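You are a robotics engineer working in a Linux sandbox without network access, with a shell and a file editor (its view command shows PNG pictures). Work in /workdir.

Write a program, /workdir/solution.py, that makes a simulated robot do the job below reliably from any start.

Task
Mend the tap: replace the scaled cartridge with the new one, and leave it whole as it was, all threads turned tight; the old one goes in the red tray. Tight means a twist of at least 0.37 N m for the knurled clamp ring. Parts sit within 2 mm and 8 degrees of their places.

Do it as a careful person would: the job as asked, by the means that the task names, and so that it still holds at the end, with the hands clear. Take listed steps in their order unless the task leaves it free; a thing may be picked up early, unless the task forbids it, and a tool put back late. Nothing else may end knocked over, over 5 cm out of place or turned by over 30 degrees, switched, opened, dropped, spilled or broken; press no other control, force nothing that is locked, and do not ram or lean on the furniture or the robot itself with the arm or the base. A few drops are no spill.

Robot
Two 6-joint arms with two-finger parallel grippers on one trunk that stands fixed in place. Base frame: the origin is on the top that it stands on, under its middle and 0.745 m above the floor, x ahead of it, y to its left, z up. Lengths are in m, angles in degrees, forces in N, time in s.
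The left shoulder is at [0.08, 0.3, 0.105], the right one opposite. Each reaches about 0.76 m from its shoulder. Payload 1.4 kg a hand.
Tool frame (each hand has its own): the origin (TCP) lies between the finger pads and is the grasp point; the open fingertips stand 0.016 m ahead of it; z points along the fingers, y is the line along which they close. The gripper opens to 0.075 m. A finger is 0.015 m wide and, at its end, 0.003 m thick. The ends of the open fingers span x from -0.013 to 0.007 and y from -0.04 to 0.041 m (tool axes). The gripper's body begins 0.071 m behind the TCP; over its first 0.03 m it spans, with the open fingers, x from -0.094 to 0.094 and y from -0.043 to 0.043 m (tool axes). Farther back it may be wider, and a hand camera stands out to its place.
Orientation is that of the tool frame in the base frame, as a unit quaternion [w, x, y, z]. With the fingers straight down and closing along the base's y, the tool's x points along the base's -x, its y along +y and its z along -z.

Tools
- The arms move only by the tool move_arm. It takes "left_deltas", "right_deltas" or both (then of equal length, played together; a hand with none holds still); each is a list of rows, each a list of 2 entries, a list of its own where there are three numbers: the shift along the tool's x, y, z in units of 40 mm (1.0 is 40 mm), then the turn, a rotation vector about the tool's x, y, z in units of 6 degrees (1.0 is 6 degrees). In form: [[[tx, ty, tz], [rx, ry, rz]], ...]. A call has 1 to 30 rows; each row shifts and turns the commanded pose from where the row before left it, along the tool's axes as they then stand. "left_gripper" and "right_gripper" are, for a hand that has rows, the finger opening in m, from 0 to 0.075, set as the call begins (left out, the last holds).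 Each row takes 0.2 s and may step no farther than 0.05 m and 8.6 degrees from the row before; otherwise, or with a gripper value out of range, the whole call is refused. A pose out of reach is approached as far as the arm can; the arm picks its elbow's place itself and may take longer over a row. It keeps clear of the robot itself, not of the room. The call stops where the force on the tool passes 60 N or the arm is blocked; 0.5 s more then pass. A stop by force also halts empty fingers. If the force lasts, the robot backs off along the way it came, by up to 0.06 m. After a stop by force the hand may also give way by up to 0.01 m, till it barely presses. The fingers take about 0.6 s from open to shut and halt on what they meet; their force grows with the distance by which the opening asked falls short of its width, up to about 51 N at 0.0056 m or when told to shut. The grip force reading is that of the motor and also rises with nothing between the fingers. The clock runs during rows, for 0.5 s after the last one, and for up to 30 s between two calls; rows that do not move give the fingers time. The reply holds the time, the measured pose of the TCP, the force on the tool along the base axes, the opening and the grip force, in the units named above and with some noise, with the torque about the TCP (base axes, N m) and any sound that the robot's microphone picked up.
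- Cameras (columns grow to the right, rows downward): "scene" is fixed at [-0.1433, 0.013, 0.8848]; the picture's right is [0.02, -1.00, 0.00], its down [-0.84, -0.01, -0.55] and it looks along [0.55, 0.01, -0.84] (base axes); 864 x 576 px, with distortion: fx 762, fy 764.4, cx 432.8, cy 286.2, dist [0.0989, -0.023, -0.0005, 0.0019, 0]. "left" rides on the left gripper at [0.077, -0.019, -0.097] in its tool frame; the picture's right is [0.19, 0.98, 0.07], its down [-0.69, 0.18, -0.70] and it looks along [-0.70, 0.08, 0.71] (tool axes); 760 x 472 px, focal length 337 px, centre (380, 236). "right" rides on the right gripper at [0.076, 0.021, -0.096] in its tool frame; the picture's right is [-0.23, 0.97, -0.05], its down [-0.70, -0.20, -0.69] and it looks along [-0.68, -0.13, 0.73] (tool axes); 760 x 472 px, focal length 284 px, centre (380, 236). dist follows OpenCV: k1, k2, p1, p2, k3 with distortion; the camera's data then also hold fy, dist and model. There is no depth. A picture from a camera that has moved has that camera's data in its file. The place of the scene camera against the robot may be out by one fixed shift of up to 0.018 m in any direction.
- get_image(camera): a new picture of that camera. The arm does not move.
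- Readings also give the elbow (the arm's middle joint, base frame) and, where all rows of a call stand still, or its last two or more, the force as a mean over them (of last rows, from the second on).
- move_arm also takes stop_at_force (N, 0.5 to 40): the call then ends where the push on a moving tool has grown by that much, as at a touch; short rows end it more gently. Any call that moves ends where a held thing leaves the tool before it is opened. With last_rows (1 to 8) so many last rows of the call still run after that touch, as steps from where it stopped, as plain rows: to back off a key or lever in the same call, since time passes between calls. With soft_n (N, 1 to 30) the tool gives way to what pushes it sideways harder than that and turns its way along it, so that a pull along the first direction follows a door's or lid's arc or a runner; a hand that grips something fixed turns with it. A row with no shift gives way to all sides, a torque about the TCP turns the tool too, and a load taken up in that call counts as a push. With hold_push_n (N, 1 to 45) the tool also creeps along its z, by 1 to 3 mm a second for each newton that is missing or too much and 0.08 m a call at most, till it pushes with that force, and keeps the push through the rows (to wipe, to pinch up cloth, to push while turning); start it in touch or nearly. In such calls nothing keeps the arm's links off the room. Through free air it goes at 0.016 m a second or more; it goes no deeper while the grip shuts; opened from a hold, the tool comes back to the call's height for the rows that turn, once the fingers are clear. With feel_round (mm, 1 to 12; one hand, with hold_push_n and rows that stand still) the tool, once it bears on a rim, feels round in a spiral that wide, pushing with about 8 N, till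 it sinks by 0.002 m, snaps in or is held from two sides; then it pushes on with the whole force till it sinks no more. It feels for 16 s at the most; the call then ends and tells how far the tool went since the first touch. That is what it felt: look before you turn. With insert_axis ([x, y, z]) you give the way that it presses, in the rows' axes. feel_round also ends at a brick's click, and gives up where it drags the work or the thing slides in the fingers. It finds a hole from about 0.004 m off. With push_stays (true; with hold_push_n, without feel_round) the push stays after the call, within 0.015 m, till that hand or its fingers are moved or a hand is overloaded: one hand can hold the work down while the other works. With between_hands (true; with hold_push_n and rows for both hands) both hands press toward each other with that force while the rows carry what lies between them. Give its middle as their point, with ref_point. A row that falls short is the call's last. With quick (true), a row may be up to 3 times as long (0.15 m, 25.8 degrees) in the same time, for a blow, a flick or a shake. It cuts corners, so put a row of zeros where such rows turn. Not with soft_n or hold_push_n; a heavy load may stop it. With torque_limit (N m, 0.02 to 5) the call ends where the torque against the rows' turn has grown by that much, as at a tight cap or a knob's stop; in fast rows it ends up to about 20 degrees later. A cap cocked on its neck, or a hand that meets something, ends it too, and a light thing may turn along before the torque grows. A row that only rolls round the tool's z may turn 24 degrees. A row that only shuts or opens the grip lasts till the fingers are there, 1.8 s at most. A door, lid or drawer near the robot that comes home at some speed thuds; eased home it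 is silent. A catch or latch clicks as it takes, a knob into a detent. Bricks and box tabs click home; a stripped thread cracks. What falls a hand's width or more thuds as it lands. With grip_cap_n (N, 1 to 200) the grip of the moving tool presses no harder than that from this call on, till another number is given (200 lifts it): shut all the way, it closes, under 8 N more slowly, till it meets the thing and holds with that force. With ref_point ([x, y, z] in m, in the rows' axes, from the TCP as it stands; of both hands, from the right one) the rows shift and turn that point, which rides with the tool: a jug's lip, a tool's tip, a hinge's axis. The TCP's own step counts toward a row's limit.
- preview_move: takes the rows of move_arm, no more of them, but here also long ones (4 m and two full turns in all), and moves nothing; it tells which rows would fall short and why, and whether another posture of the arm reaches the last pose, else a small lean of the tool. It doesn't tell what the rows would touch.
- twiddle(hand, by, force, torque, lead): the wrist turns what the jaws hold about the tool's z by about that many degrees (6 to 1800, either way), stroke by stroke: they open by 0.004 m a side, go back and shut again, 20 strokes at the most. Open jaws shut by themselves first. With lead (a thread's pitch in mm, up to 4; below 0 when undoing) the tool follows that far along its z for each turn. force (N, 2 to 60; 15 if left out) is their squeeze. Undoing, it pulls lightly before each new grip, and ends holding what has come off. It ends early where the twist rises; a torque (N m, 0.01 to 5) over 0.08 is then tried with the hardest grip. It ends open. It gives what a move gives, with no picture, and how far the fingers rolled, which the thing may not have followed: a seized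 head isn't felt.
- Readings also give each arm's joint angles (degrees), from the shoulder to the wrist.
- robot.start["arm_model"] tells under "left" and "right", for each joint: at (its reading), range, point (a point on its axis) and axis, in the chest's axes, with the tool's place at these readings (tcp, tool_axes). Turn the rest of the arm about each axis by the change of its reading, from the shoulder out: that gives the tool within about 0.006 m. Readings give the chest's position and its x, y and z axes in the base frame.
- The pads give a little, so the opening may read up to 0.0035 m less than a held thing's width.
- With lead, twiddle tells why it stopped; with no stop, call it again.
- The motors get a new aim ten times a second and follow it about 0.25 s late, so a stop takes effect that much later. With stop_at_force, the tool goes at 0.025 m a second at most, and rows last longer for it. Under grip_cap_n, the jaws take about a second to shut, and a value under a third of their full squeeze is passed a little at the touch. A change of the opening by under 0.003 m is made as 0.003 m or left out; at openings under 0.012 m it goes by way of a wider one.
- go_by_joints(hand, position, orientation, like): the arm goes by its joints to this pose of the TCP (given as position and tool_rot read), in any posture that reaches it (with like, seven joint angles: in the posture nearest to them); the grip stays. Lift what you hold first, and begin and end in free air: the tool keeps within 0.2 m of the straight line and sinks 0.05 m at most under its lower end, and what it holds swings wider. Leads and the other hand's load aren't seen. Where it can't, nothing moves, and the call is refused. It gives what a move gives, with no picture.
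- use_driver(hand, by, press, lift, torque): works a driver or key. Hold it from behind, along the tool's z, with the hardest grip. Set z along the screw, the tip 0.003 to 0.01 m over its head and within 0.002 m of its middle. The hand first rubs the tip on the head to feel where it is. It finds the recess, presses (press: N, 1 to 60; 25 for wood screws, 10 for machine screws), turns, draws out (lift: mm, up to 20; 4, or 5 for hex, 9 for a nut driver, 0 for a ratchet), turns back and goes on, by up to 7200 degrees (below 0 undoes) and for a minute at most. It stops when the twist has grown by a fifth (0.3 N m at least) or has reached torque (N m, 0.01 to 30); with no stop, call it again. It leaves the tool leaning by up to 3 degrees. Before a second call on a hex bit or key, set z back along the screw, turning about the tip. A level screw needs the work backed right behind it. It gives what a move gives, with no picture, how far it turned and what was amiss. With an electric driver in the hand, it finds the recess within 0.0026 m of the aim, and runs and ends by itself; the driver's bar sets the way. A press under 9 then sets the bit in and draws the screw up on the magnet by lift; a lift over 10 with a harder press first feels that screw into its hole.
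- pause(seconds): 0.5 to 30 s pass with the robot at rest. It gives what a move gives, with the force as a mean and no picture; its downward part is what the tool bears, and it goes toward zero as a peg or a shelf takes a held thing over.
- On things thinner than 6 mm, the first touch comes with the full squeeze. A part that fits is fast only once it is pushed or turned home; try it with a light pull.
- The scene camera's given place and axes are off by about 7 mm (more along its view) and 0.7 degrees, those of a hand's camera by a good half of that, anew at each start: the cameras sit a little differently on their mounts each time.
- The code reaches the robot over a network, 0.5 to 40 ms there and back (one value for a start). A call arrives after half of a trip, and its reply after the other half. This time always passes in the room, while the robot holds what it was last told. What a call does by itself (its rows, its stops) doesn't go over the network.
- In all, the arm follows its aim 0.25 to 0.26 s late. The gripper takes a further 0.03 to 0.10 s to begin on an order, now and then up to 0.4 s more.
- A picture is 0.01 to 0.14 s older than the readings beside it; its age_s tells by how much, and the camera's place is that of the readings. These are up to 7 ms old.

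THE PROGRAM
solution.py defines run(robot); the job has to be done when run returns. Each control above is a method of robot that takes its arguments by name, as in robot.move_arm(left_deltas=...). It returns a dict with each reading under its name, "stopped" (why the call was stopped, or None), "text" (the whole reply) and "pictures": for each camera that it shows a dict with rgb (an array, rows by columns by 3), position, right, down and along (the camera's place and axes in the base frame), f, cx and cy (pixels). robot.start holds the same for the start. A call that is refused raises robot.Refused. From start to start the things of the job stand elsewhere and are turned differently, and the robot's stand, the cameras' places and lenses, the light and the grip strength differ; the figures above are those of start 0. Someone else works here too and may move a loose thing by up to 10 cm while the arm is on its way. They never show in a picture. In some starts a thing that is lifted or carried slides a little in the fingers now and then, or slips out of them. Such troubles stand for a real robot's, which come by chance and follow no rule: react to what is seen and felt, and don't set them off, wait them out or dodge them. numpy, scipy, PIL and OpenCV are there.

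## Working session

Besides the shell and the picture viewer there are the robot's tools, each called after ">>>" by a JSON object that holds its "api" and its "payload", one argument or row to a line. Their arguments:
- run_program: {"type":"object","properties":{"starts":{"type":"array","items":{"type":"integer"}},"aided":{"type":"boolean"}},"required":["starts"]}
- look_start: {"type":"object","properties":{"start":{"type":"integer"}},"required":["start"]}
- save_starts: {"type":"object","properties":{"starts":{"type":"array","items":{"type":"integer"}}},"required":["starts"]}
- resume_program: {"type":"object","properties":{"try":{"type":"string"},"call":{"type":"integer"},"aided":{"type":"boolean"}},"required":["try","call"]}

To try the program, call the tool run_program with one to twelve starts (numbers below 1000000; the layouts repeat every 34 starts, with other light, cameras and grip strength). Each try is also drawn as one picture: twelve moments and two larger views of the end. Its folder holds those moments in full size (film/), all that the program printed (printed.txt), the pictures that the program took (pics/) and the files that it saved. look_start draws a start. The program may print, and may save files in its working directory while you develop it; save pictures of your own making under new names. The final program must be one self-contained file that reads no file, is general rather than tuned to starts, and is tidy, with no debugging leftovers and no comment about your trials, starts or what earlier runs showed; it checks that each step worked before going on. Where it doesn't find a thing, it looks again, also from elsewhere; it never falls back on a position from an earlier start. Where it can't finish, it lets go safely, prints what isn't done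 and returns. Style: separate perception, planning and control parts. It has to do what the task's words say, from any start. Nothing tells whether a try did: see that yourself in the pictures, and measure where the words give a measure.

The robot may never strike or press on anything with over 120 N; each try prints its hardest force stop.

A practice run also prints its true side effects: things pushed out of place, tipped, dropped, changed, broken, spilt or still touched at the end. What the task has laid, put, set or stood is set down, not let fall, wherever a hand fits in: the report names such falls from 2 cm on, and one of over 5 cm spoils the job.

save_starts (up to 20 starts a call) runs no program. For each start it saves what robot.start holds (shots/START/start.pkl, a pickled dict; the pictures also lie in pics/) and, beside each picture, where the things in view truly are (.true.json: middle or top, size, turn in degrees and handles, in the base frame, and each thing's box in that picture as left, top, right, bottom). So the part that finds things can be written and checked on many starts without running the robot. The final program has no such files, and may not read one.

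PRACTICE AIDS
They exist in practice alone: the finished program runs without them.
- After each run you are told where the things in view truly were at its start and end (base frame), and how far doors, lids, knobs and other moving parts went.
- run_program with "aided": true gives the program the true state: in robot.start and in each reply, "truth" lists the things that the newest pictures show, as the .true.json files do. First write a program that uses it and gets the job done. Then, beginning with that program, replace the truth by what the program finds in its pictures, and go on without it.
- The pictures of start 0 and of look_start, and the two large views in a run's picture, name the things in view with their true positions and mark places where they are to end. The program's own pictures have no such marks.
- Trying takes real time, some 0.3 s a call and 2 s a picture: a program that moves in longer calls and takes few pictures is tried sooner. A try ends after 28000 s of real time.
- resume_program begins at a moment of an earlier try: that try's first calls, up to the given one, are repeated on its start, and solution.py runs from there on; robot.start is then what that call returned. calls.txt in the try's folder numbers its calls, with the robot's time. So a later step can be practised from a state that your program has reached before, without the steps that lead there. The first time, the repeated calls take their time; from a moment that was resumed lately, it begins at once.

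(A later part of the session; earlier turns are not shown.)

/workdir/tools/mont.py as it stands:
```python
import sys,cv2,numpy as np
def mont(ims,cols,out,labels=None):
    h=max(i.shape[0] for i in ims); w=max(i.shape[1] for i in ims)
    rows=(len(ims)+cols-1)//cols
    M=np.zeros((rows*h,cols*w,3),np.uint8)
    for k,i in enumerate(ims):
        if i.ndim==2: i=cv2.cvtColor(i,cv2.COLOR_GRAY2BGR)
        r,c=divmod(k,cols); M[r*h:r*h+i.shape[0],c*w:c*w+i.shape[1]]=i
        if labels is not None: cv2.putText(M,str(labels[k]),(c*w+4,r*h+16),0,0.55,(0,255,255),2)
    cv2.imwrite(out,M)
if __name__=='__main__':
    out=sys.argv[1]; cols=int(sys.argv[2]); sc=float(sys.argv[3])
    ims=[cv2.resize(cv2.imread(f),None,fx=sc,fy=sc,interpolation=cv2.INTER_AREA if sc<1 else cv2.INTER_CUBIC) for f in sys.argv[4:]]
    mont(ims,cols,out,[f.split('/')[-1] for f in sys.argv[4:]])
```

View /workdir/view/m0.png

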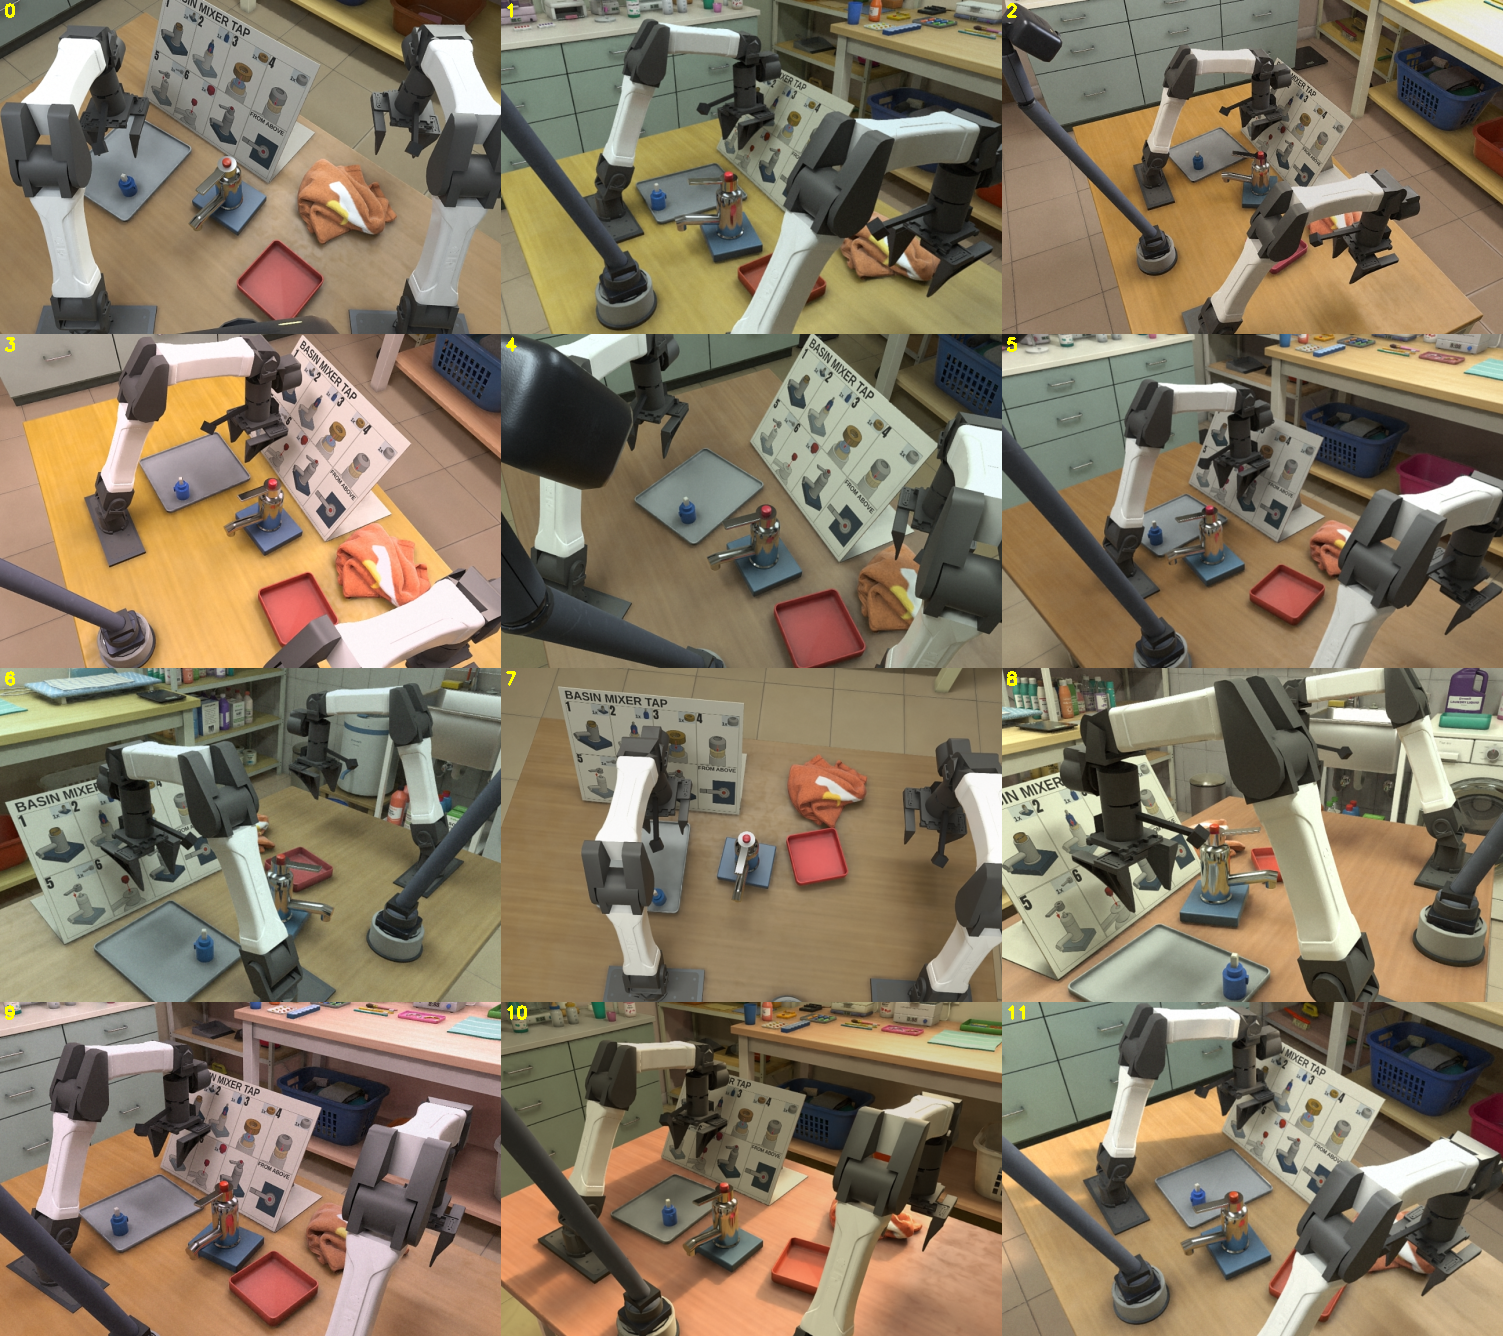

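View /workdir/view/m1.png

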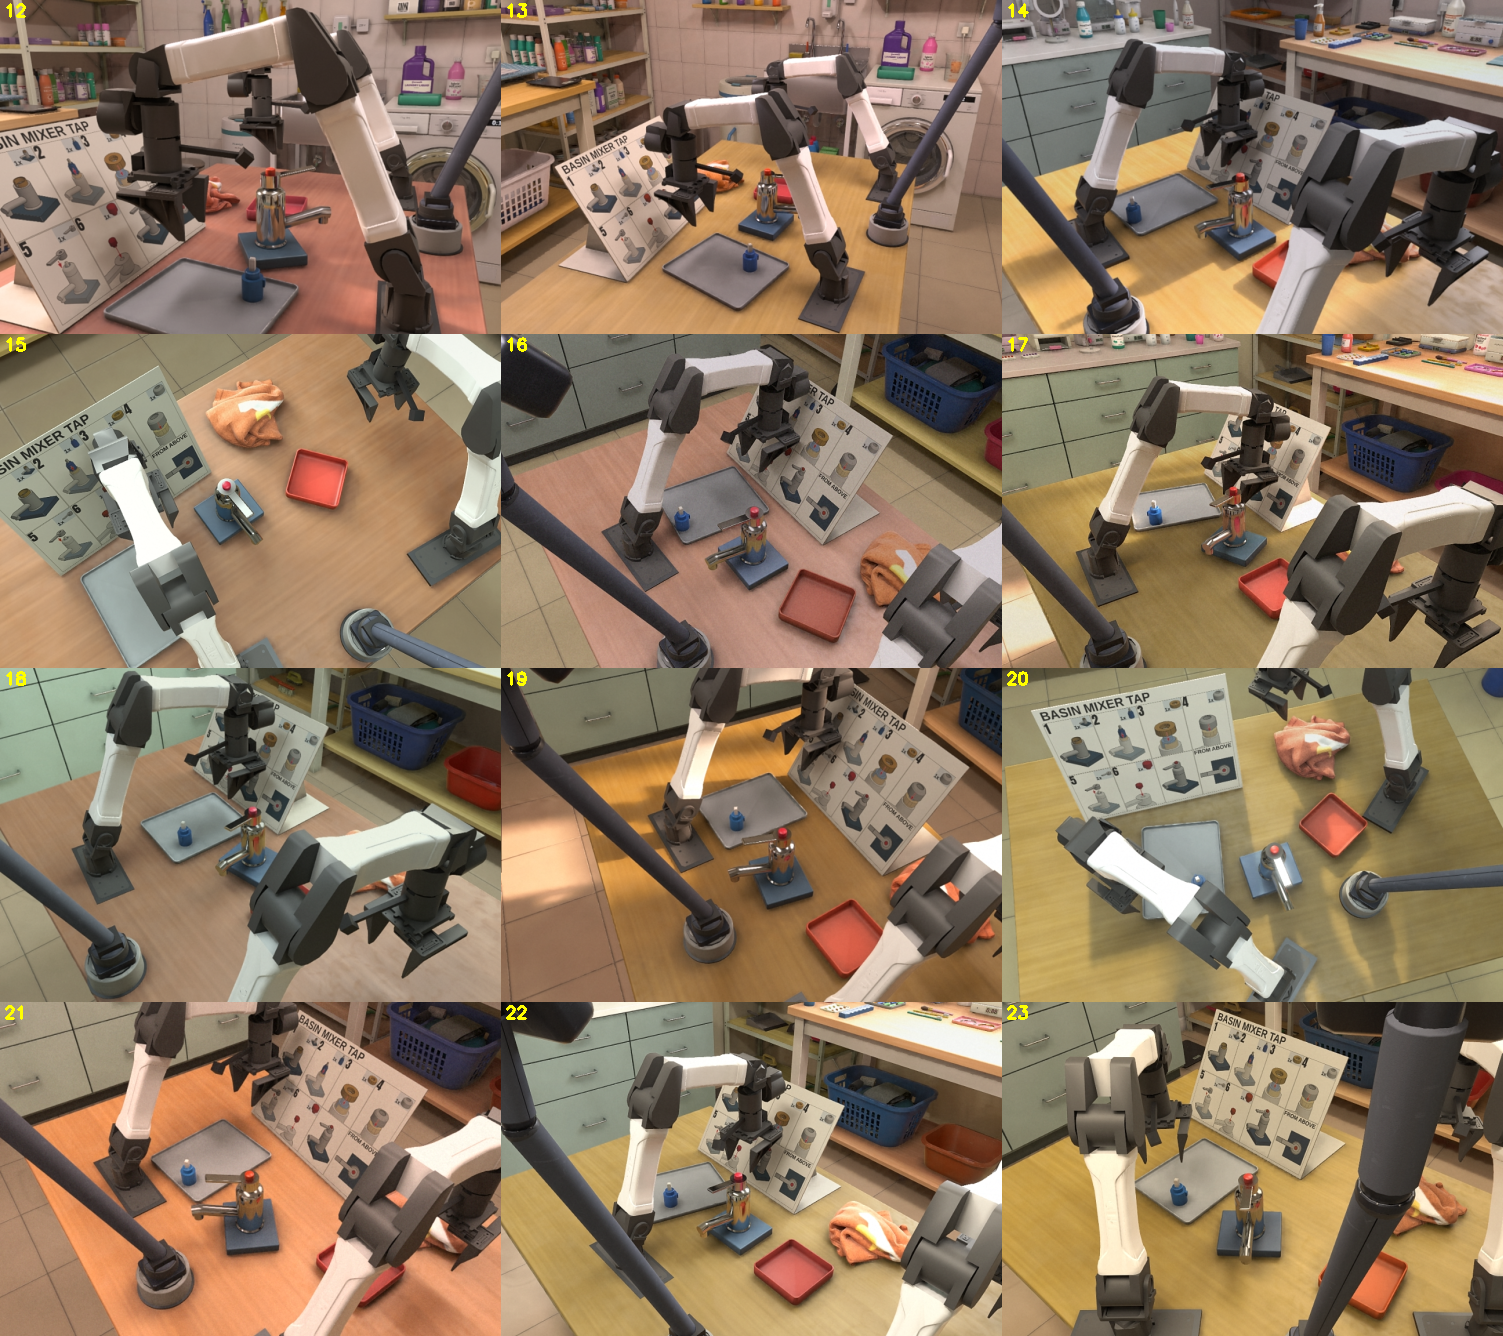

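View /workdir/view/m2.png

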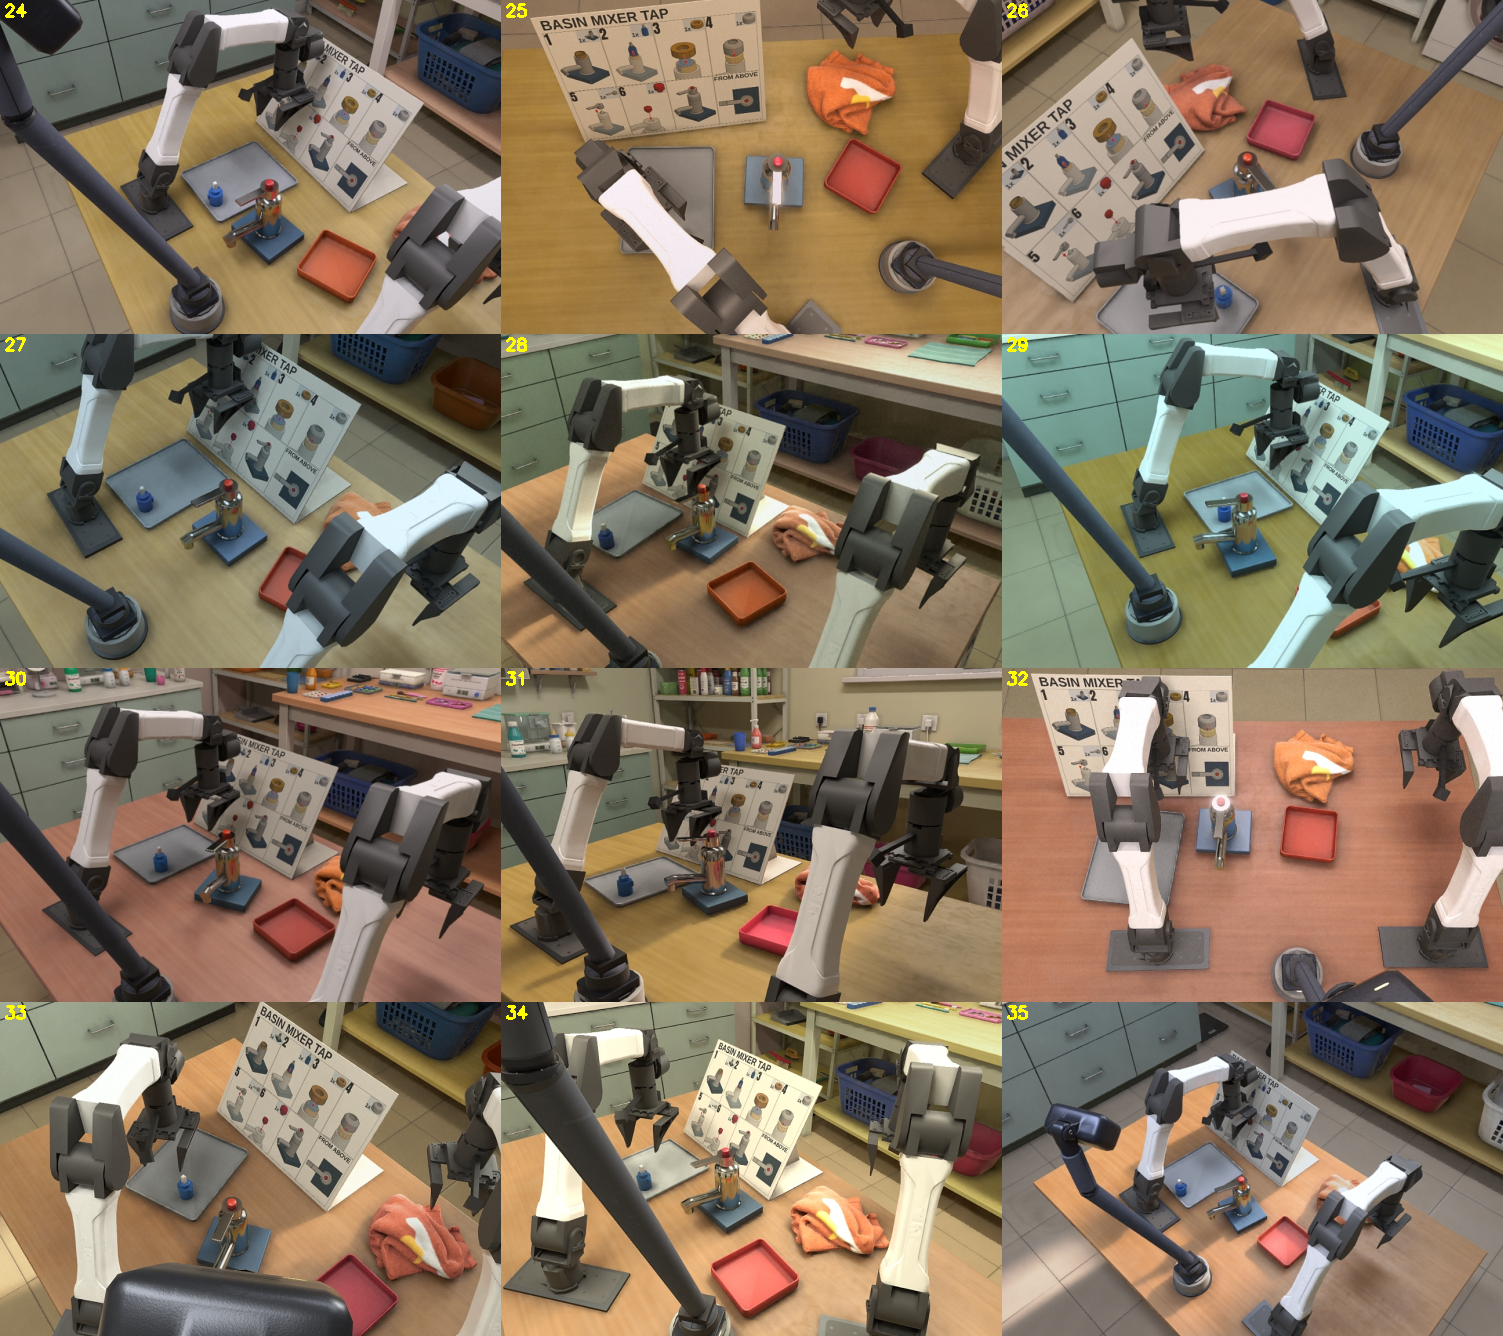

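```bash
cd /workdir; python3 -c "
import sys; sys.path.insert(0,'tools')
from mont import *
a=cv2.imread('shots/25/pics/000_scene.png')[0:260,50:480]
b=cv2.imread('shots/12/pics/000_scene.png')[260:540,380:600]
c=cv2.imread('shots/8/pics/000_scene.png')[240:576,280:500]
a=cv2.resize(a,None,fx=3.4,fy=3.4,interpolation=cv2.INTER_CUBIC)
cv2.imwrite('view/a.png',a)
mont([cv2.resize(x,None,fx=3,fy=3,interpolation=cv2.INTER_CUBIC) for x in (b,c)],2,'view/b.png')
"; cat shots/12/pics/000_scene.true.json
```

```text
{"time_s": 0.0, "things": [{"name": "spare basin mixer", "centre": [0.276, 0.122, 0.058], "size": [0.13, 0.174, 0.12], "yaw": -62.0, "tilt": 0, "foot_top_z": [-0.002, 0.118], "box": [410, 353, 571, 466]}, {"name": "new cartridge", "centre": [0.29, 0.304, 0.036], "size": [0.035, 0.038, 0.068], "yaw": -89.0, "tilt": 0, "foot_top_z": [0.002, 0.07], "box": [416, 443, 458, 522]}, {"name": "dome cover", "centre": [0.305, 0.137, 0.119], "size": [0.056, 0.056, 0.033], "yaw": -62.0, "tilt": 0, "foot_top_z": [0.102, 0.135], "box": [441, 322, 492, 360]}, {"name": "mixer lever", "centre": [0.275, 0.122, 0.155], "size": [0.038, 0.105, 0.034], "yaw": -62.0, "tilt": 0, "foot_top_z": [0.138, 0.172], "box": [449, 285, 544, 325]}, {"name": "lever plug", "centre": [0.305, 0.137, 0.165], "size": [0.018, 0.018, 0.017], "yaw": -62.0, "tilt": 0, "foot_top_z": [0.156, 0.173], "box": [458, 288, 475, 302]}, {"name": "scaled cartridge", "centre": [0.303, 0.137, 0.118], "size": [0.035, 0.038, 0.068], "yaw": -62.0, "tilt": 0, "foot_top_z": [0.084, 0.152], "box": [457, 324, 476, 327]}, {"name": "grey spares tray", "centre": [0.359, 0.335, 0.004], "size": [0.2, 0.24, 0.012], "yaw": -101.0, "tilt": 0, "foot_top_z": [-0.002, 0.01], "box": [178, 444, 516, 592]}, {"name": "mixer leaflet", "centre": [0.597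, 0.242, 0.131], "size": [0.42, 0.193, 0.265], "yaw": -96.0, "tilt": 0, "foot_top_z": [-0.002, 0.263], "box": [-10, 198, 356, 583]}, {"name": "red tray", "centre": [0.344, -0.085, 0.012], "size": [0.13, 0.13, 0.028], "yaw": -88.0, "tilt": 0, "foot_top_z": [-0.002, 0.026], "box": [425, 337, 530, 381]}, {"name": "orange t-shirt", "centre": [0.566, -0.106, 0.02], "corners": [[0.457, -0.127, 0.008], [0.61, -0.227, 0.003], [0.677, -0.099, 0.013], [0.571, -0.011, 0.015]], "top_z": 0.063, "own_corners": [[0.618, -0.088, 0.001], [0.561, -0.111, 0.0], [0.54, -0.041, -0.001], [0.598, -0.224, 0.0]], "lies_open": 0.22, "neck": [0.517, -0.136, 0.0], "box": [354, 304, 414, 366]}]}
```

View /workdir/view/a.png

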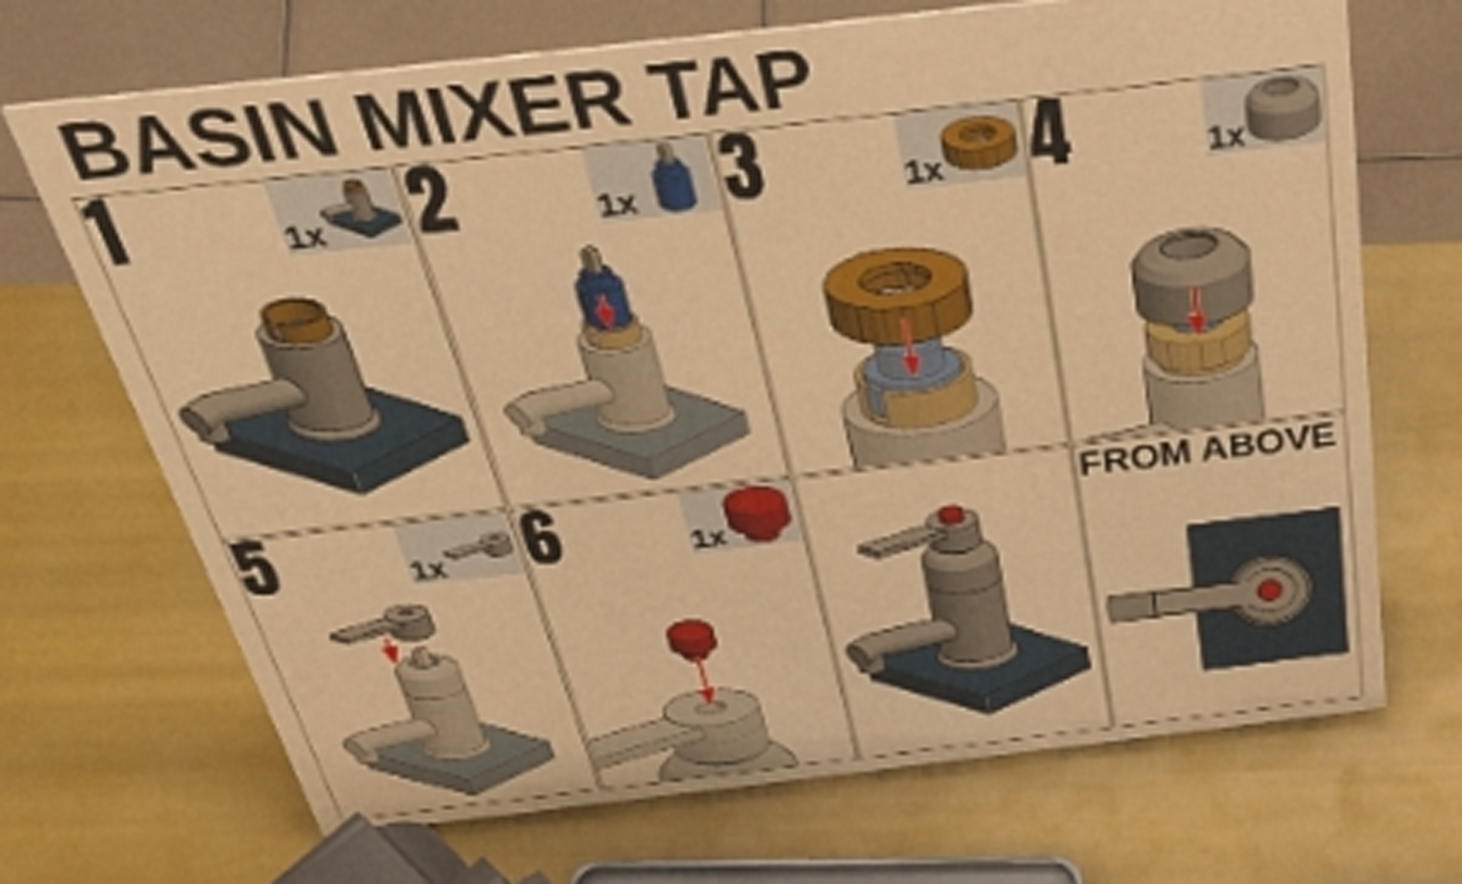

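View /workdir/view/b.png

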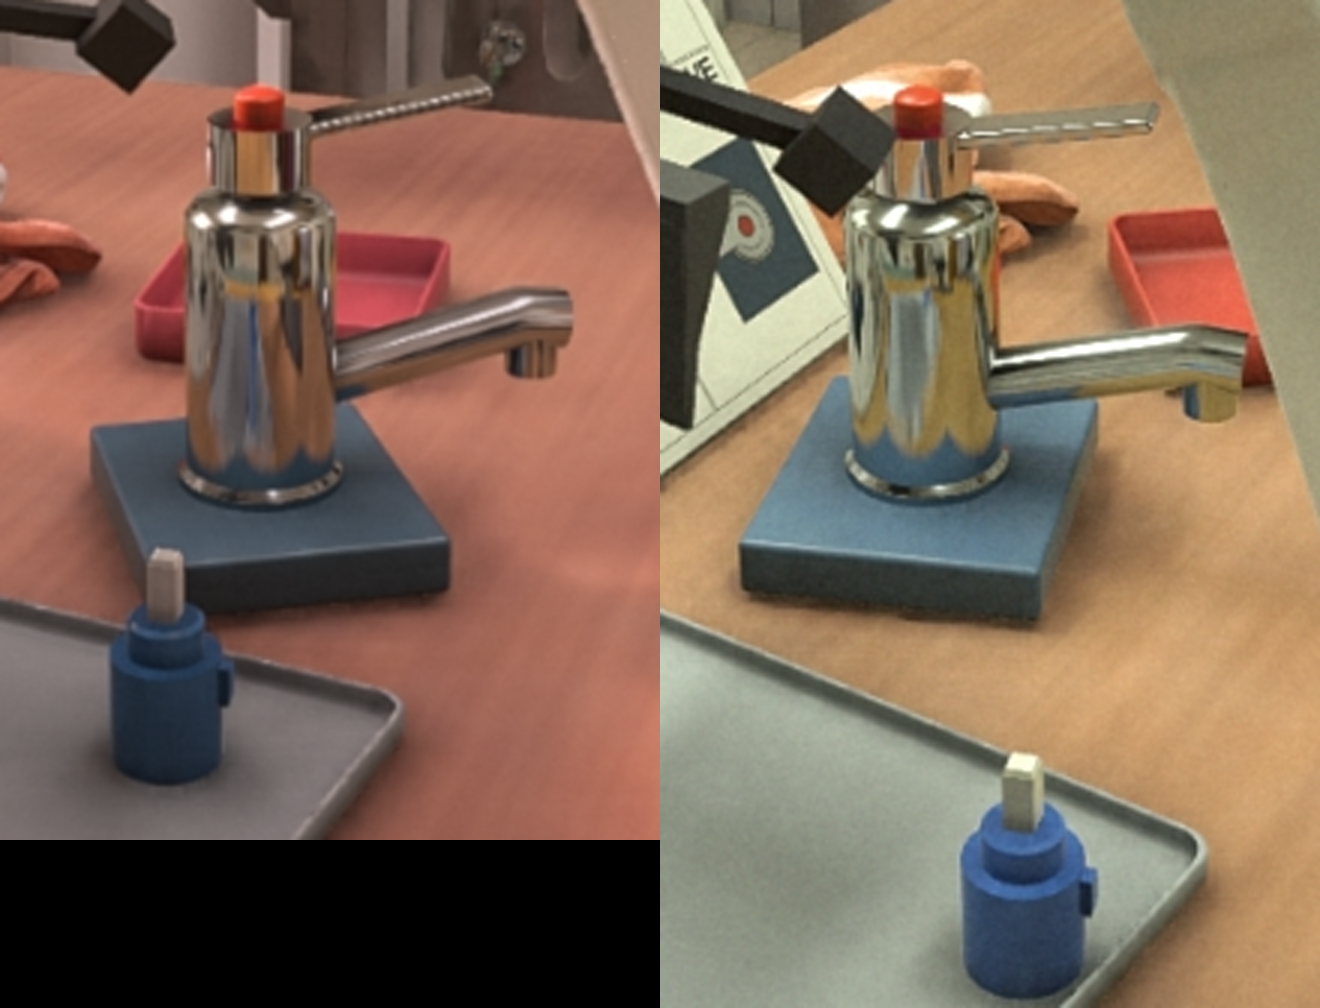

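```bash
cd /workdir
cat > tools/xlib.py <<'E'
import numpy as np, pickle, time
from scipy.spatial.transform import Rotation as Rot
def q2R(q): return Rot.from_quat([q[1],q[2],q[3],q[0]]).as_matrix()
def R2q(R):
    q=Rot.from_matrix(R).as_quat(); return [q[3],q[0],q[1],q[2]]
def rv(v): return Rot.from_rotvec(v).as_matrix()
def Rz(d): return rv([0,0,np.radians(d)])
def Ry(d): return rv([0,np.radians(d),0])
def Rx(d): return rv([np.radians(d),0,0])
DOWN=np.diag([-1.,1,-1])
LOG=[]
def save():
    pickle.dump(LOG,open('log.pkl','wb'))
class X:
    def __init__(s,robot):
        s.r=robot; s.last=robot.start; s.cmd={}
        for h in ('left','right'): s.cmd[h]=s.pose(h)
        s.rec('start',robot.start)
    def rec(s,tag,r):
        LOG.append((tag,{k:v for k,v in r.items()}))
        return r
    def pose(s,h): return np.array(s.last[h+'_position']),q2R(s.last[h+'_tool_rot'])
    def rows(s,h,p,R,step=0.04,ang=7,start=None):
        p0,R0=start or s.cmd[h]
        w=Rot.from_matrix(R0.T@R).as_rotvec()
        n=int(max(1,np.ceil(np.linalg.norm(p-p0)/step),np.ceil(np.degrees(np.linalg.norm(w))/ang)))
        out=[]
        for i in range(n):
            Ri=R0@rv(w*i/n)
            out.append([list(map(float,Ri.T@(p-p0)/n/0.04)),list(map(float,np.degrees(w)/n/6))])
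        return out
    def show(s,h,tag=''):
        r=s.last; p,R=s.pose(h); pc,Rc=s.cmd[h]
        print(tag,h,'t',r['clock'],'p',np.round(p*1000,1),'err',np.round((p-pc)*1000,1),'rot',np.round(np.degrees(Rot.from_matrix(R@Rc.T).as_rotvec()),1),'F',r[h+'_wrist_force'],'T',r[h+'_wrist_torque'],'w',r[h+'_gripper_width'],r[h+'_finger_force'],'q',r[h+'_joint angles'],'stop',r['stopped'])
    def go(s,h,p,R,grip=None,step=0.04,ang=7,still=0,tag='',**kw):
        p=np.array(p,float)
        rows=s.rows(h,p,R,step,ang)+[[[0,0,0],[0,0,0]]]*still
        while rows:
            a={h+'_deltas':rows[:30]}; rows=rows[30:]
            if grip is not None: a[h+'_gripper']=grip
            s.last=s.rec('move',s.r.move_arm(**a,**kw))
        s.cmd[h]=(p,R); s.show(h,tag)
        return s.last
    def pic(s,c,tag='pic'):
        r=s.r.get_image(camera=c); s.rec(tag,r); return r
E
cat > ex.py <<'E'
def run(robot):
    x=X(robot)
    T={t['name']:t for t in robot.start['truth']} if isinstance(robot.start['truth'],list) else robot.start['truth']
    c=np.array(T['lever plug']['centre'])
    p,R=x.cmd['left']
    t0=time.time()
    r=x.go('left',p+[0,0,0.08],R); print(r['text'],list(r.keys()),list(r['pictures'].keys()),time.time()-t0)
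    r=x.go('left',p+[0,0,0.08],R)
    r=x.go('left',p+[0,0,0.08],R,still=3)
    r=x.go('left',p+[-0.1,0,0.12],R)
    t0=time.time()
    r=x.pic('left'); print(r['text'],list(r.keys()),time.time()-t0)
    print(robot.preview_move(left_deltas=[[[0,0,-3],[0,0,0]],[[0,0,-3],[0,0,0]]])['text'])
    for yaw in (-40,0,-80):
        x.go('left',c+[0,0,0.06],Rz(yaw)@DOWN); x.pic('left'); 
    x.go('left',c+[0,0,0.06],Rz(-40)@DOWN)
    x.go('left',c+[0,0,0.03],Rz(-40)@DOWN); x.pic('left'); x.pic('scene')
    for w in (0.055,0.035,0.018,0.0):
        x.go('left',c+[0,0,0.05],Rz(-40)@DOWN,grip=w,still=3); x.pic('left')
    p,R=x.cmd['right']
    x.go('right',p+[-0.1,0,0.12],R); x.pic('right')
    x.go('right',c+[-0.04,-0.12,0.0],Rz(70)@DOWN); x.pic('right')
    print(r.get('truth'))
    save()
E
cat tools/xlib.py ex.py > solution.py
```

```text
(no output)
```

>>> {"api": "run_program", "payload": {
  "starts": [0],
  "aided": true
}}

```text
start 0: the program ran to its end; ended at 23 s after 28 calls; force stops 0; side effects: none; picture: runs/003_start0/film.png
truly, at the start (base frame, m): spare basin mixer middle [0.307, 0.074, 0.055], turned -125.0 degrees; new cartridge middle [0.359, 0.284, 0.033], turned -17.0 degrees; dome cover middle [0.333, 0.056, 0.115], turned -125.0 degrees; mixer lever middle [0.306, 0.075, 0.152], turned -125.0 degrees; lever plug middle [0.333, 0.056, 0.162], turned -125.0 degrees; red tray top [0.148, -0.054, -0.001], turned -131.0 degrees; grey spares tray middle [0.431, 0.299, 0.001], turned -123.0 degrees; orange t-shirt middle [0.337, -0.19, 0.017], its own corners (two of the hem, then the upper outer ends) [[0.39, -0.205, -0.002], [0.33, -0.192, -0.004], [0.352, -0.121, -0.004], [0.296, -0.306, -0.004]], the middle of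 its top edge [0.279, -0.187, -0.003], 22% lying open; mixer leaflet middle [0.59, 0.073, 0.127], turned -128.0 degrees; red tray middle [0.148, -0.054, 0.009], turned -131.0 degrees
truly, at the end (base frame, m): spare basin mixer middle [0.307, 0.074, 0.055], turned -125.0 degrees; new cartridge middle [0.359, 0.284, 0.033], turned -17.0 degrees; dome cover middle [0.333, 0.056, 0.115], turned -125.0 degrees; mixer lever middle [0.306, 0.075, 0.152], turned -125.0 degrees; lever plug middle [0.333, 0.056, 0.162], turned -125.0 degrees; red tray top [0.148, -0.054, -0.001], turned -131.0 degrees; orange t-shirt middle [0.337, -0.19, 0.017], its own corners (two of the hem, then the upper outer ends) [[0.39, -0.205, -0.002], [0.33, -0.192, -0.004], [0.352, -0.121, -0.004], [0.296, -0.306, -0.004]], the middle of its top edge [0.279, -0.187, -0.003], 22% lying open; grey spares tray middle [0.431, 0.299, 0.001], turned -123.0 degrees; red tray middle [0.148, -0.054, 0.009], turned -131.0 degrees; mixer leaflet middle [0.605, 0.105, 0.127], turned -130.0 degrees
173.2 -54.6] rot [-0.2  0.1 28.5] F [-0.3, 0.0, -1.6] T [0.03, -0.01, 0.0] w 0.0349 0.1 q [13.6, 15.2, 0.0, 79.8, 85.0, 89.8, 2.0] stop None
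 left t 17.2 p [346.8 228.5 158.4] err [ 13.8 172.5 -53.6] rot [-0.3 -0.1 28.4] F [-1.6, -0.6, -0.8] T [0.03, 0.01, -0.01] w 0.018 0.0 q [13.6, 15.3, 0.0, 79.6, 85.0, 89.8, 2.0] stop None
 left t 18.9 p [346.9 228.6 158.5] err [ 13.9 172.6 -53.5] rot [-0.3 -0.1 28.4] F [0.5, -0.3, -0.4] T [-0.01, -0.02, 0.0] w 0.0 39.2 q [13.6, 15.3, 0.0, 79.6, 85.0, 89.8, 2.0] stop None
 right t 19.9 p [ 362.8 -298.7  160. ] err [ 65.5  -0.7 -81.3] rot [-0.1 -0.  -0.2] F [5.9, -0.7, 1.7] T [-0.02, 0.05, 0.0] w 0.075 0.1 q [0.5, 18.6, 0.0, 75.1, 87.6, 90.6, 0.4] stop None
 right t 22.4 p [357.1 -67.6  83.1] err [ 64.1  -3.6 -78.9] rot [-1.   0.  -0.7] F [-2.9, -2.2, -1.3] T [-0.03, 0.04, -0.05] w 0.075 0.1 q [41.5, 33.5, 0.0, 70.8, 76.3, 90.7, -27.8] stop None
[{'name': 'spare basin mixer', 'centre': [0.307, 0.074, 0.055], 'size': [0.13, 0.174, 0.12], 'yaw': -125.0, 'tilt': 0, 'foot_top_z': [-0.005, 0.115]}, {'name': 'new cartridge', 'centre': [0.359, 0.284, 0.033], 'size': [0.035, 0.038, 0.068], 'yaw': -17.0, 'tilt': 0, 'foot_top_z': [-0.001, 0.067]}, {'name': 'dome cover', 'centre': [0.333, 0.056, 0.115], 'size': [0.056, 0.056, 0.033], 'yaw': -125.0, 'tilt': 0, 'foot_top_z': [0.099, 0.132]}, {'name': 'mixer lever', 'centre': [0.306, 0.075, 0.152], 'size': [0.038, 0.105, 0.034], 'yaw': -125.0, 'tilt': 0, 'foot_top_z': [0.135, 0.169]}, {'name': 'lever plug', 'centre': [0.333, 0.056, 0.162], 'size': [0.018, 0.018, 0.017], 'yaw': -125.0, 'tilt': 0, 'foot_top_z': [0.153, 0.17]}, {'name': 'red tray', 'top': [0.148, -0.054, -0.001], 'size': [0.12, 0.12], 'yaw': -131.0}, {'name': 'orange t-shirt', 'centre': [0.337, -0.19, 0.017], 'corners': [[0.236, -0.145, 0.005], [0.303, -0.314, 0.0], [0.432, -0.248, 0.01], [0.396, -0.115, 0.011]], 'top_z': 0.06, 'own_corners': [[0.39, -0.205, -0.002], [0.33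, -0.192, -0.004], [0.352, -0.121, -0.004], [0.296, -0.306, -0.004]], 'lies_open': 0.22, 'neck': [0.279, -0.187, -0.003]}, {'name': 'grey spares tray', 'centre': [0.431, 0.299, 0.001], 'size': [0.2, 0.24, 0.012], 'yaw': -123.0, 'tilt': 0, 'foot_top_z': [-0.005, 0.007]}, {'name': 'mixer leaflet', 'centre': [0.59, 0.073, 0.127], 'size': [0.42, 0.193, 0.265], 'yaw': -128.0, 'tilt': 0, 'foot_top_z': [-0.005, 0.26]}, {'name': 'red tray', 'centre': [0.148, -0.054, 0.009], 'size': [0.13, 0.13, 0.028], 'yaw': -131.0, 'tilt': 0, 'foot_top_z': [-0.005, 0.023]}]
```

```bash
cd /workdir; ls -R runs/003_start0 | head -60; cut -c1-330 runs/003_start0/printed.txt | head -70; cut -c1-200 runs/003_start0/calls.txt | head
```

```text
runs/003_start0:
calls.txt
film
film.png
log.pkl
pics
printed.txt
solution.py

runs/003_start0/film:
00_0s.png
01_0s.png
02_5s.png
03_5s.png
04_12s.png
05_12s.png
06_13s.png
07_13s.png
08_19s.png
09_19s.png
10_23s.png
11_23s.png

runs/003_start0/pics:
000_left.json
000_left.png
000_right.json
000_right.png
000_scene.json
000_scene.png
005_left.json
005_left.png
009_left.json
009_left.png
011_left.json
011_left.png
013_left.json
013_left.png
017_left.json
017_left.png
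018_scene.json
018_scene.png
020_left.json
020_left.png
022_left.json
022_left.png
024_left.json
024_left.png
027_left.json
027_left.png
029_right.json
029_right.png
031_right.json
031_right.png
 left t 1.0 p [410.2 296.5 148.8] err [ 12.8   0.1 -36.4] rot [-0.1 -3.4  0. ] F [-2.9, 0.3, -1.6] T [0.03, -0.29, 0.01] w 0.075 0.0 q [0.4, 25.7, 0.0, 67.1, 84.4, 89.7, 0.4] stop None
clock: 1.0
left_position: [0.4102, 0.2965, 0.1488]
left_tool_rot: [0.024, 0.0, 1.0, -0.003]
left_wrist_force: [-2.9, 0.3, -1.6]
left_wrist_torque: [0.03, -0.29, 0.01]
left_gripper_width: 0.075
left_finger_force: 0.0
left_joint angles: [0.4, 25.7, 0.0, 67.1, 84.4, 89.7, 0.4]
left_elbow: [0.194, 0.2989, 0.3431]
left hand out of reach, approached as far as the arm can: row 2 (row 2: joint 4 at its end (1 is at the shoulder); short by 0.034 m and 0.0 degrees)
right_position: [0.3973, -0.2979, 0.1213]
right_tool_rot: [-0.012, -0.003, 1.0, -0.004]
right_wrist_force: [0.4, -0.7, 0.3]
right_wrist_torque: [0.06, 0.01, 0.03]
right_gripper_width: 0.075
right_finger_force: 0.1
right_joint angles: [0.6, 26.0, 0.0, 73.6, 81.8, 90.5, 0.3]
right_elbow: [0.196, -0.2989, 0.342]
left joints allow a turn about the tool's z of: [120.0, -120.0]
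chest position: [0.0001, 0.0, 0.1049]
chest axes: [[1.0, 0.0, 0.0], [0.0, 1.0, 0.0], [0.0, 0.0, 1.0]] ['stopped', 'text', 'clock', 'left_position', 'left_tool_rot', 'left_wrist_force', 'left_wrist_torque', 'left_gripper_width', 'left_finger_force', 'left_joint angles', 'left_elbow', 'left hand out of reach, approached as far as the arm can', 'right_position', 'right
 left t 1.7 p [410.2 296.5 148.8] err [ 12.8   0.1 -36.4] rot [-0.1 -3.4  0. ] F [-2.7, -0.1, -3.0] T [-0.03, -0.26, 0.01] w 0.075 0.0 q [0.4, 25.7, 0.0, 67.1, 84.4, 89.7, 0.4] stop None
 left t 3.1 p [410.2 296.5 148.8] err [ 12.8   0.1 -36.4] rot [-0.1 -3.4  0. ] F [-3.4, 0.2, -2.2] T [-0.01, -0.25, -0.03] w 0.075 0.0 q [0.4, 25.7, 0.0, 67.1, 84.4, 89.7, 0.4] stop None
 left t 4.0 p [348.  296.6 170.1] err [ 50.6   0.2 -55.1] rot [-0.1 -2.4 -0.1] F [1.1, -0.3, 0.7] T [-0.01, -0.12, 0.01] w 0.075 0.1 q [0.4, 12.5, 0.0, 80.0, 85.7, 89.7, 0.3] stop None
taken ['stopped', 'text', 'taken', 'truth', 'pictures'] 0.6493124961853027
left hand would fall short: row 1, 2 (row 1: joint 4 at its end (1 is at the shoulder); short by 0.12 m and 0.0 degrees; no clear posture reaches the last pose from here)
 left t 5.3 p [356.4 225.9 168.7] err [ 23.4 169.9 -53.3] rot [-1.4 -2.2 28.6] F [3.2, -0.1, 1.3] T [0.0, -0.11, 0.0] w 0.075 0.1 q [13.6, 15.7, 0.0, 76.3, 85.4, 89.8, 2.2] stop None
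 left t 7.1 p [353.8 227.7 166.9] err [ 20.8 171.7 -55.1] rot [-0.7 -1.2 28.2] F [-0.4, -0.1, -0.2] T [-0.04, -0.16, -0.02] w 0.075 0.1 q [8.7, 13.8, 0.0, 79.3, 85.6, 89.8, 37.0] stop None
 left t 10.1 p [354.1 226.7 167.7] err [ 21.1 170.7 -54.3] rot [-1.  -1.2 29. ] F [-0.5, 0.9, -0.5] T [-0.07, -0.17, 0.05] w 0.075 0.0 q [18.4, 14.2, 0.0, 78.5, 85.6, 89.8, -32.6] stop None
 left t 11.8 p [354.2 226.5 168.1] err [ 21.2 170.5 -53.9] rot [-1.3 -2.1 27.9] F [0.6, -0.2, -1.2] T [-0.02, -0.17, -0.08] w 0.075 0.1 q [13.7, 15.4, 0.0, 76.8, 85.4, 89.8, 1.6] stop None
 left t 12.6 p [347.7 228.  137.7] err [ 14.7 172.  -54.3] rot [-0.1  0.1 28.1] F [2.8, -1.2, 1.7] T [0.0, 0.02, 0.01] w 0.075 0.0 q [13.7, 15.2, 0.0, 84.4, 80.5, 89.8, 1.8] stop None
 left t 14.1 p [346.1 228.5 157.1] err [ 13.1 172.5 -54.9] rot [-0.1 -0.1 28.3] F [-1.2, -0.9, -1.2] T [-0.02, -0.02, -0.07] w 0.055 0.0 q [13.6, 15.2, 0.0, 79.9, 84.7, 89.9, 2.0] stop None
 left t 15.7 p [346.  229.2 157.4] err [ 13.  173.2 -54.6] rot [-0.2  0.1 28.5] F [-0.3, 0.0, -1.6] T [0.03, -0.01, 0.0] w 0.0349 0.1 q [13.6, 15.2, 0.0, 79.8, 85.0, 89.8, 2.0] stop None
 left t 17.2 p [346.8 228.5 158.4] err [ 13.8 172.5 -53.6] rot [-0.3 -0.1 28.4] F [-1.6, -0.6, -0.8] T [0.03, 0.01, -0.01] w 0.018 0.0 q [13.6, 15.3, 0.0, 79.6, 85.0, 89.8, 2.0] stop None
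 left t 18.9 p [346.9 228.6 158.5] err [ 13.9 172.6 -53.5] rot [-0.3 -0.1 28.4] F [0.5, -0.3, -0.4] T [-0.01, -0.02, 0.0] w 0.0 39.2 q [13.6, 15.3, 0.0, 79.6, 85.0, 89.8, 2.0] stop None
 right t 19.9 p [ 362.8 -298.7  160. ] err [ 65.5  -0.7 -81.3] rot [-0.1 -0.  -0.2] F [5.9, -0.7, 1.7] T [-0.02, 0.05, 0.0] w 0.075 0.1 q [0.5, 18.6, 0.0, 75.1, 87.6, 90.6, 0.4] stop None
 right t 22.4 p [357.1 -67.6  83.1] err [ 64.1  -3.6 -78.9] rot [-1.   0.  -0.7] F [-2.9, -2.2, -1.3] T [-0.03, 0.04, -0.05] w 0.075 0.1 q [41.5, 33.5, 0.0, 70.8, 76.3, 90.7, -27.8] stop None
[{'name': 'spare basin mixer', 'centre': [0.307, 0.074, 0.055], 'size': [0.13, 0.174, 0.12], 'yaw': -125.0, 'tilt': 0, 'foot_top_z': [-0.005, 0.115]}, {'name': 'new cartridge', 'centre': [0.359, 0.284, 0.033], 'size': [0.035, 0.038, 0.068], 'yaw': -17.0, 'tilt': 0, 'foot_top_z': [-0.001, 0.067]}, {'name': 'dome cover', 'centre':
1 1.0 s move_arm
2 1.7 s move_arm
3 3.1 s move_arm
4 4.0 s move_arm
5 4.1 s get_image
6 4.1 s preview_move
7 5.3 s move_arm
8 5.3 s get_image
9 7.1 s move_arm
10 7.1 s get_image
```

```bash
cd /workdir; R=runs/003_start0/pics; python3 tools/mont.py view/a.png 2 0.9 $R/005_left.png $R/009_left.png $R/013_left.png $R/022_left.png $R/027_left.png $R/031_right.png
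cat > tools/kin.py <<'E'
import numpy as np
from scipy.spatial.transform import Rotation as Rot
def rv(v): return Rot.from_rotvec(v).as_matrix()
def Rz(d): return rv([0,0,np.radians(d)])
def Ry(d): return rv([0,np.radians(d),0])
def Rx(d): return rv([np.radians(d),0,0])
DOWN=np.diag([-1.,1,-1])
class Kin:
    def __init__(s,start,h):
        m=start['arm_model'][h]; s.idx=[0,1,3,4,5,6]
        s.at=np.array(m['at'])[s.idx]; s.rng=np.array(m['range'])[s.idx]
        c=np.array(start['chest position'])
        s.pt=np.array(m['point'])[s.idx]+c; s.ax=np.array(m['axis'])[s.idx]; s.ax/=np.linalg.norm(s.ax,axis=1)[:,None]
        s.tcp=np.array(m['tcp'])+c; s.R=Rot.from_matrix(np.array(m['tool_axes']).T).as_matrix()
    def fk(s,q,jac=False):
        R=np.eye(3); t=np.zeros(3); P=[];A=[]
        for i in range(6):
            P.append(R@s.pt[i]+t); A.append(R@s.ax[i])
            Ri=rv(s.ax[i]*np.radians(q[i]-s.at[i])); t=t+R@(s.pt[i]-Ri@s.pt[i]); R=R@Ri
        p=R@s.tcp+t
        if jac: return p,R@s.R,np.array([np.r_[np.cross(a,p-o),a] for a,o in zip(A,P)]).T,P
        return p,R@s.R
    def ik(s,p,R,q=None):
        q=s.at.copy() if q is None else np.array(q,float)
        for it in range(60):
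            pp,RR,J,_=s.fk(q,True)
            e=np.r_[p-pp,Rot.from_matrix(R@RR.T).as_rotvec()]
            if np.abs(e).max()<1e-5: return q
            d=np.degrees(np.linalg.solve(J.T@J+1e-5*np.eye(6),J.T@e)); q=q+d*min(1,20/np.abs(d).max())
        return None
E
python3 -c "
import sys,pickle; sys.path.insert(0,'tools')
from kin import *
L=pickle.load(open('runs/003_start0/log.pkl','rb'))
st=L[0][1]
K=Kin(st,'left')
for t,r in L[:12]:
    if 'left_position' in r:
        q=np.array(r['left_joint angles'])[K.idx]; print(np.round((K.fk(q)[0]-r['left_position'])*1000,1),end=' ')
print()
print('max z for tilt / radius (q5<=85)')
for tilt in (0,5,10,15,20,25,30,40):
    row=[]
    for r in (0.15,0.2,0.25,0.3,0.35,0.4,0.45,0.5,0.55):
        best=None
        for z in np.arange(0,0.45,0.005):
            q=K.ik(np.array([0.06+r,0.3,z]),Ry(-tilt)@DOWN)
            if q is not None and q[3]<=85 and q[2]>4: best=z
        row.append(None if best is None else round(float(best),3))
    print(tilt,row)
"

```

```text
[-0.1  0.1  0.2] [-0.2 -0.1 -0.2] [-0.2 -0.1 -0.2] [-0.2 -0.1 -0.2] [0.1 0.3 0.2] [-0.1  0.1 -0.3] [-0.2 -0.   0.1] [ 0.2 -0.2  0.1] 
max z for tilt / radius (q5<=85)
0 [0.155, 0.165, 0.165, 0.155, 0.135, 0.1, 0.04, None, None]
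5 [0.165, 0.18, 0.185, 0.175, 0.16, 0.13, 0.08, None, None]
10 [0.18, 0.195, 0.205, 0.2, 0.185, 0.16, 0.12, 0.045, None]
15 [0.195, 0.215, 0.225, 0.225, 0.21, 0.19, 0.155, 0.09, None]
20 [0.21, 0.235, 0.245, 0.245, 0.24, 0.22, 0.185, 0.13, 0.025]
25 [0.23, 0.255, 0.265, 0.27, 0.265, 0.245, 0.215, 0.17, 0.085]
30 [0.25, 0.275, 0.29, 0.295, 0.29, 0.275, 0.245, 0.2, 0.13]
40 [0.29, 0.32, 0.335, 0.345, 0.34, 0.325, 0.3, 0.26, 0.205]
```

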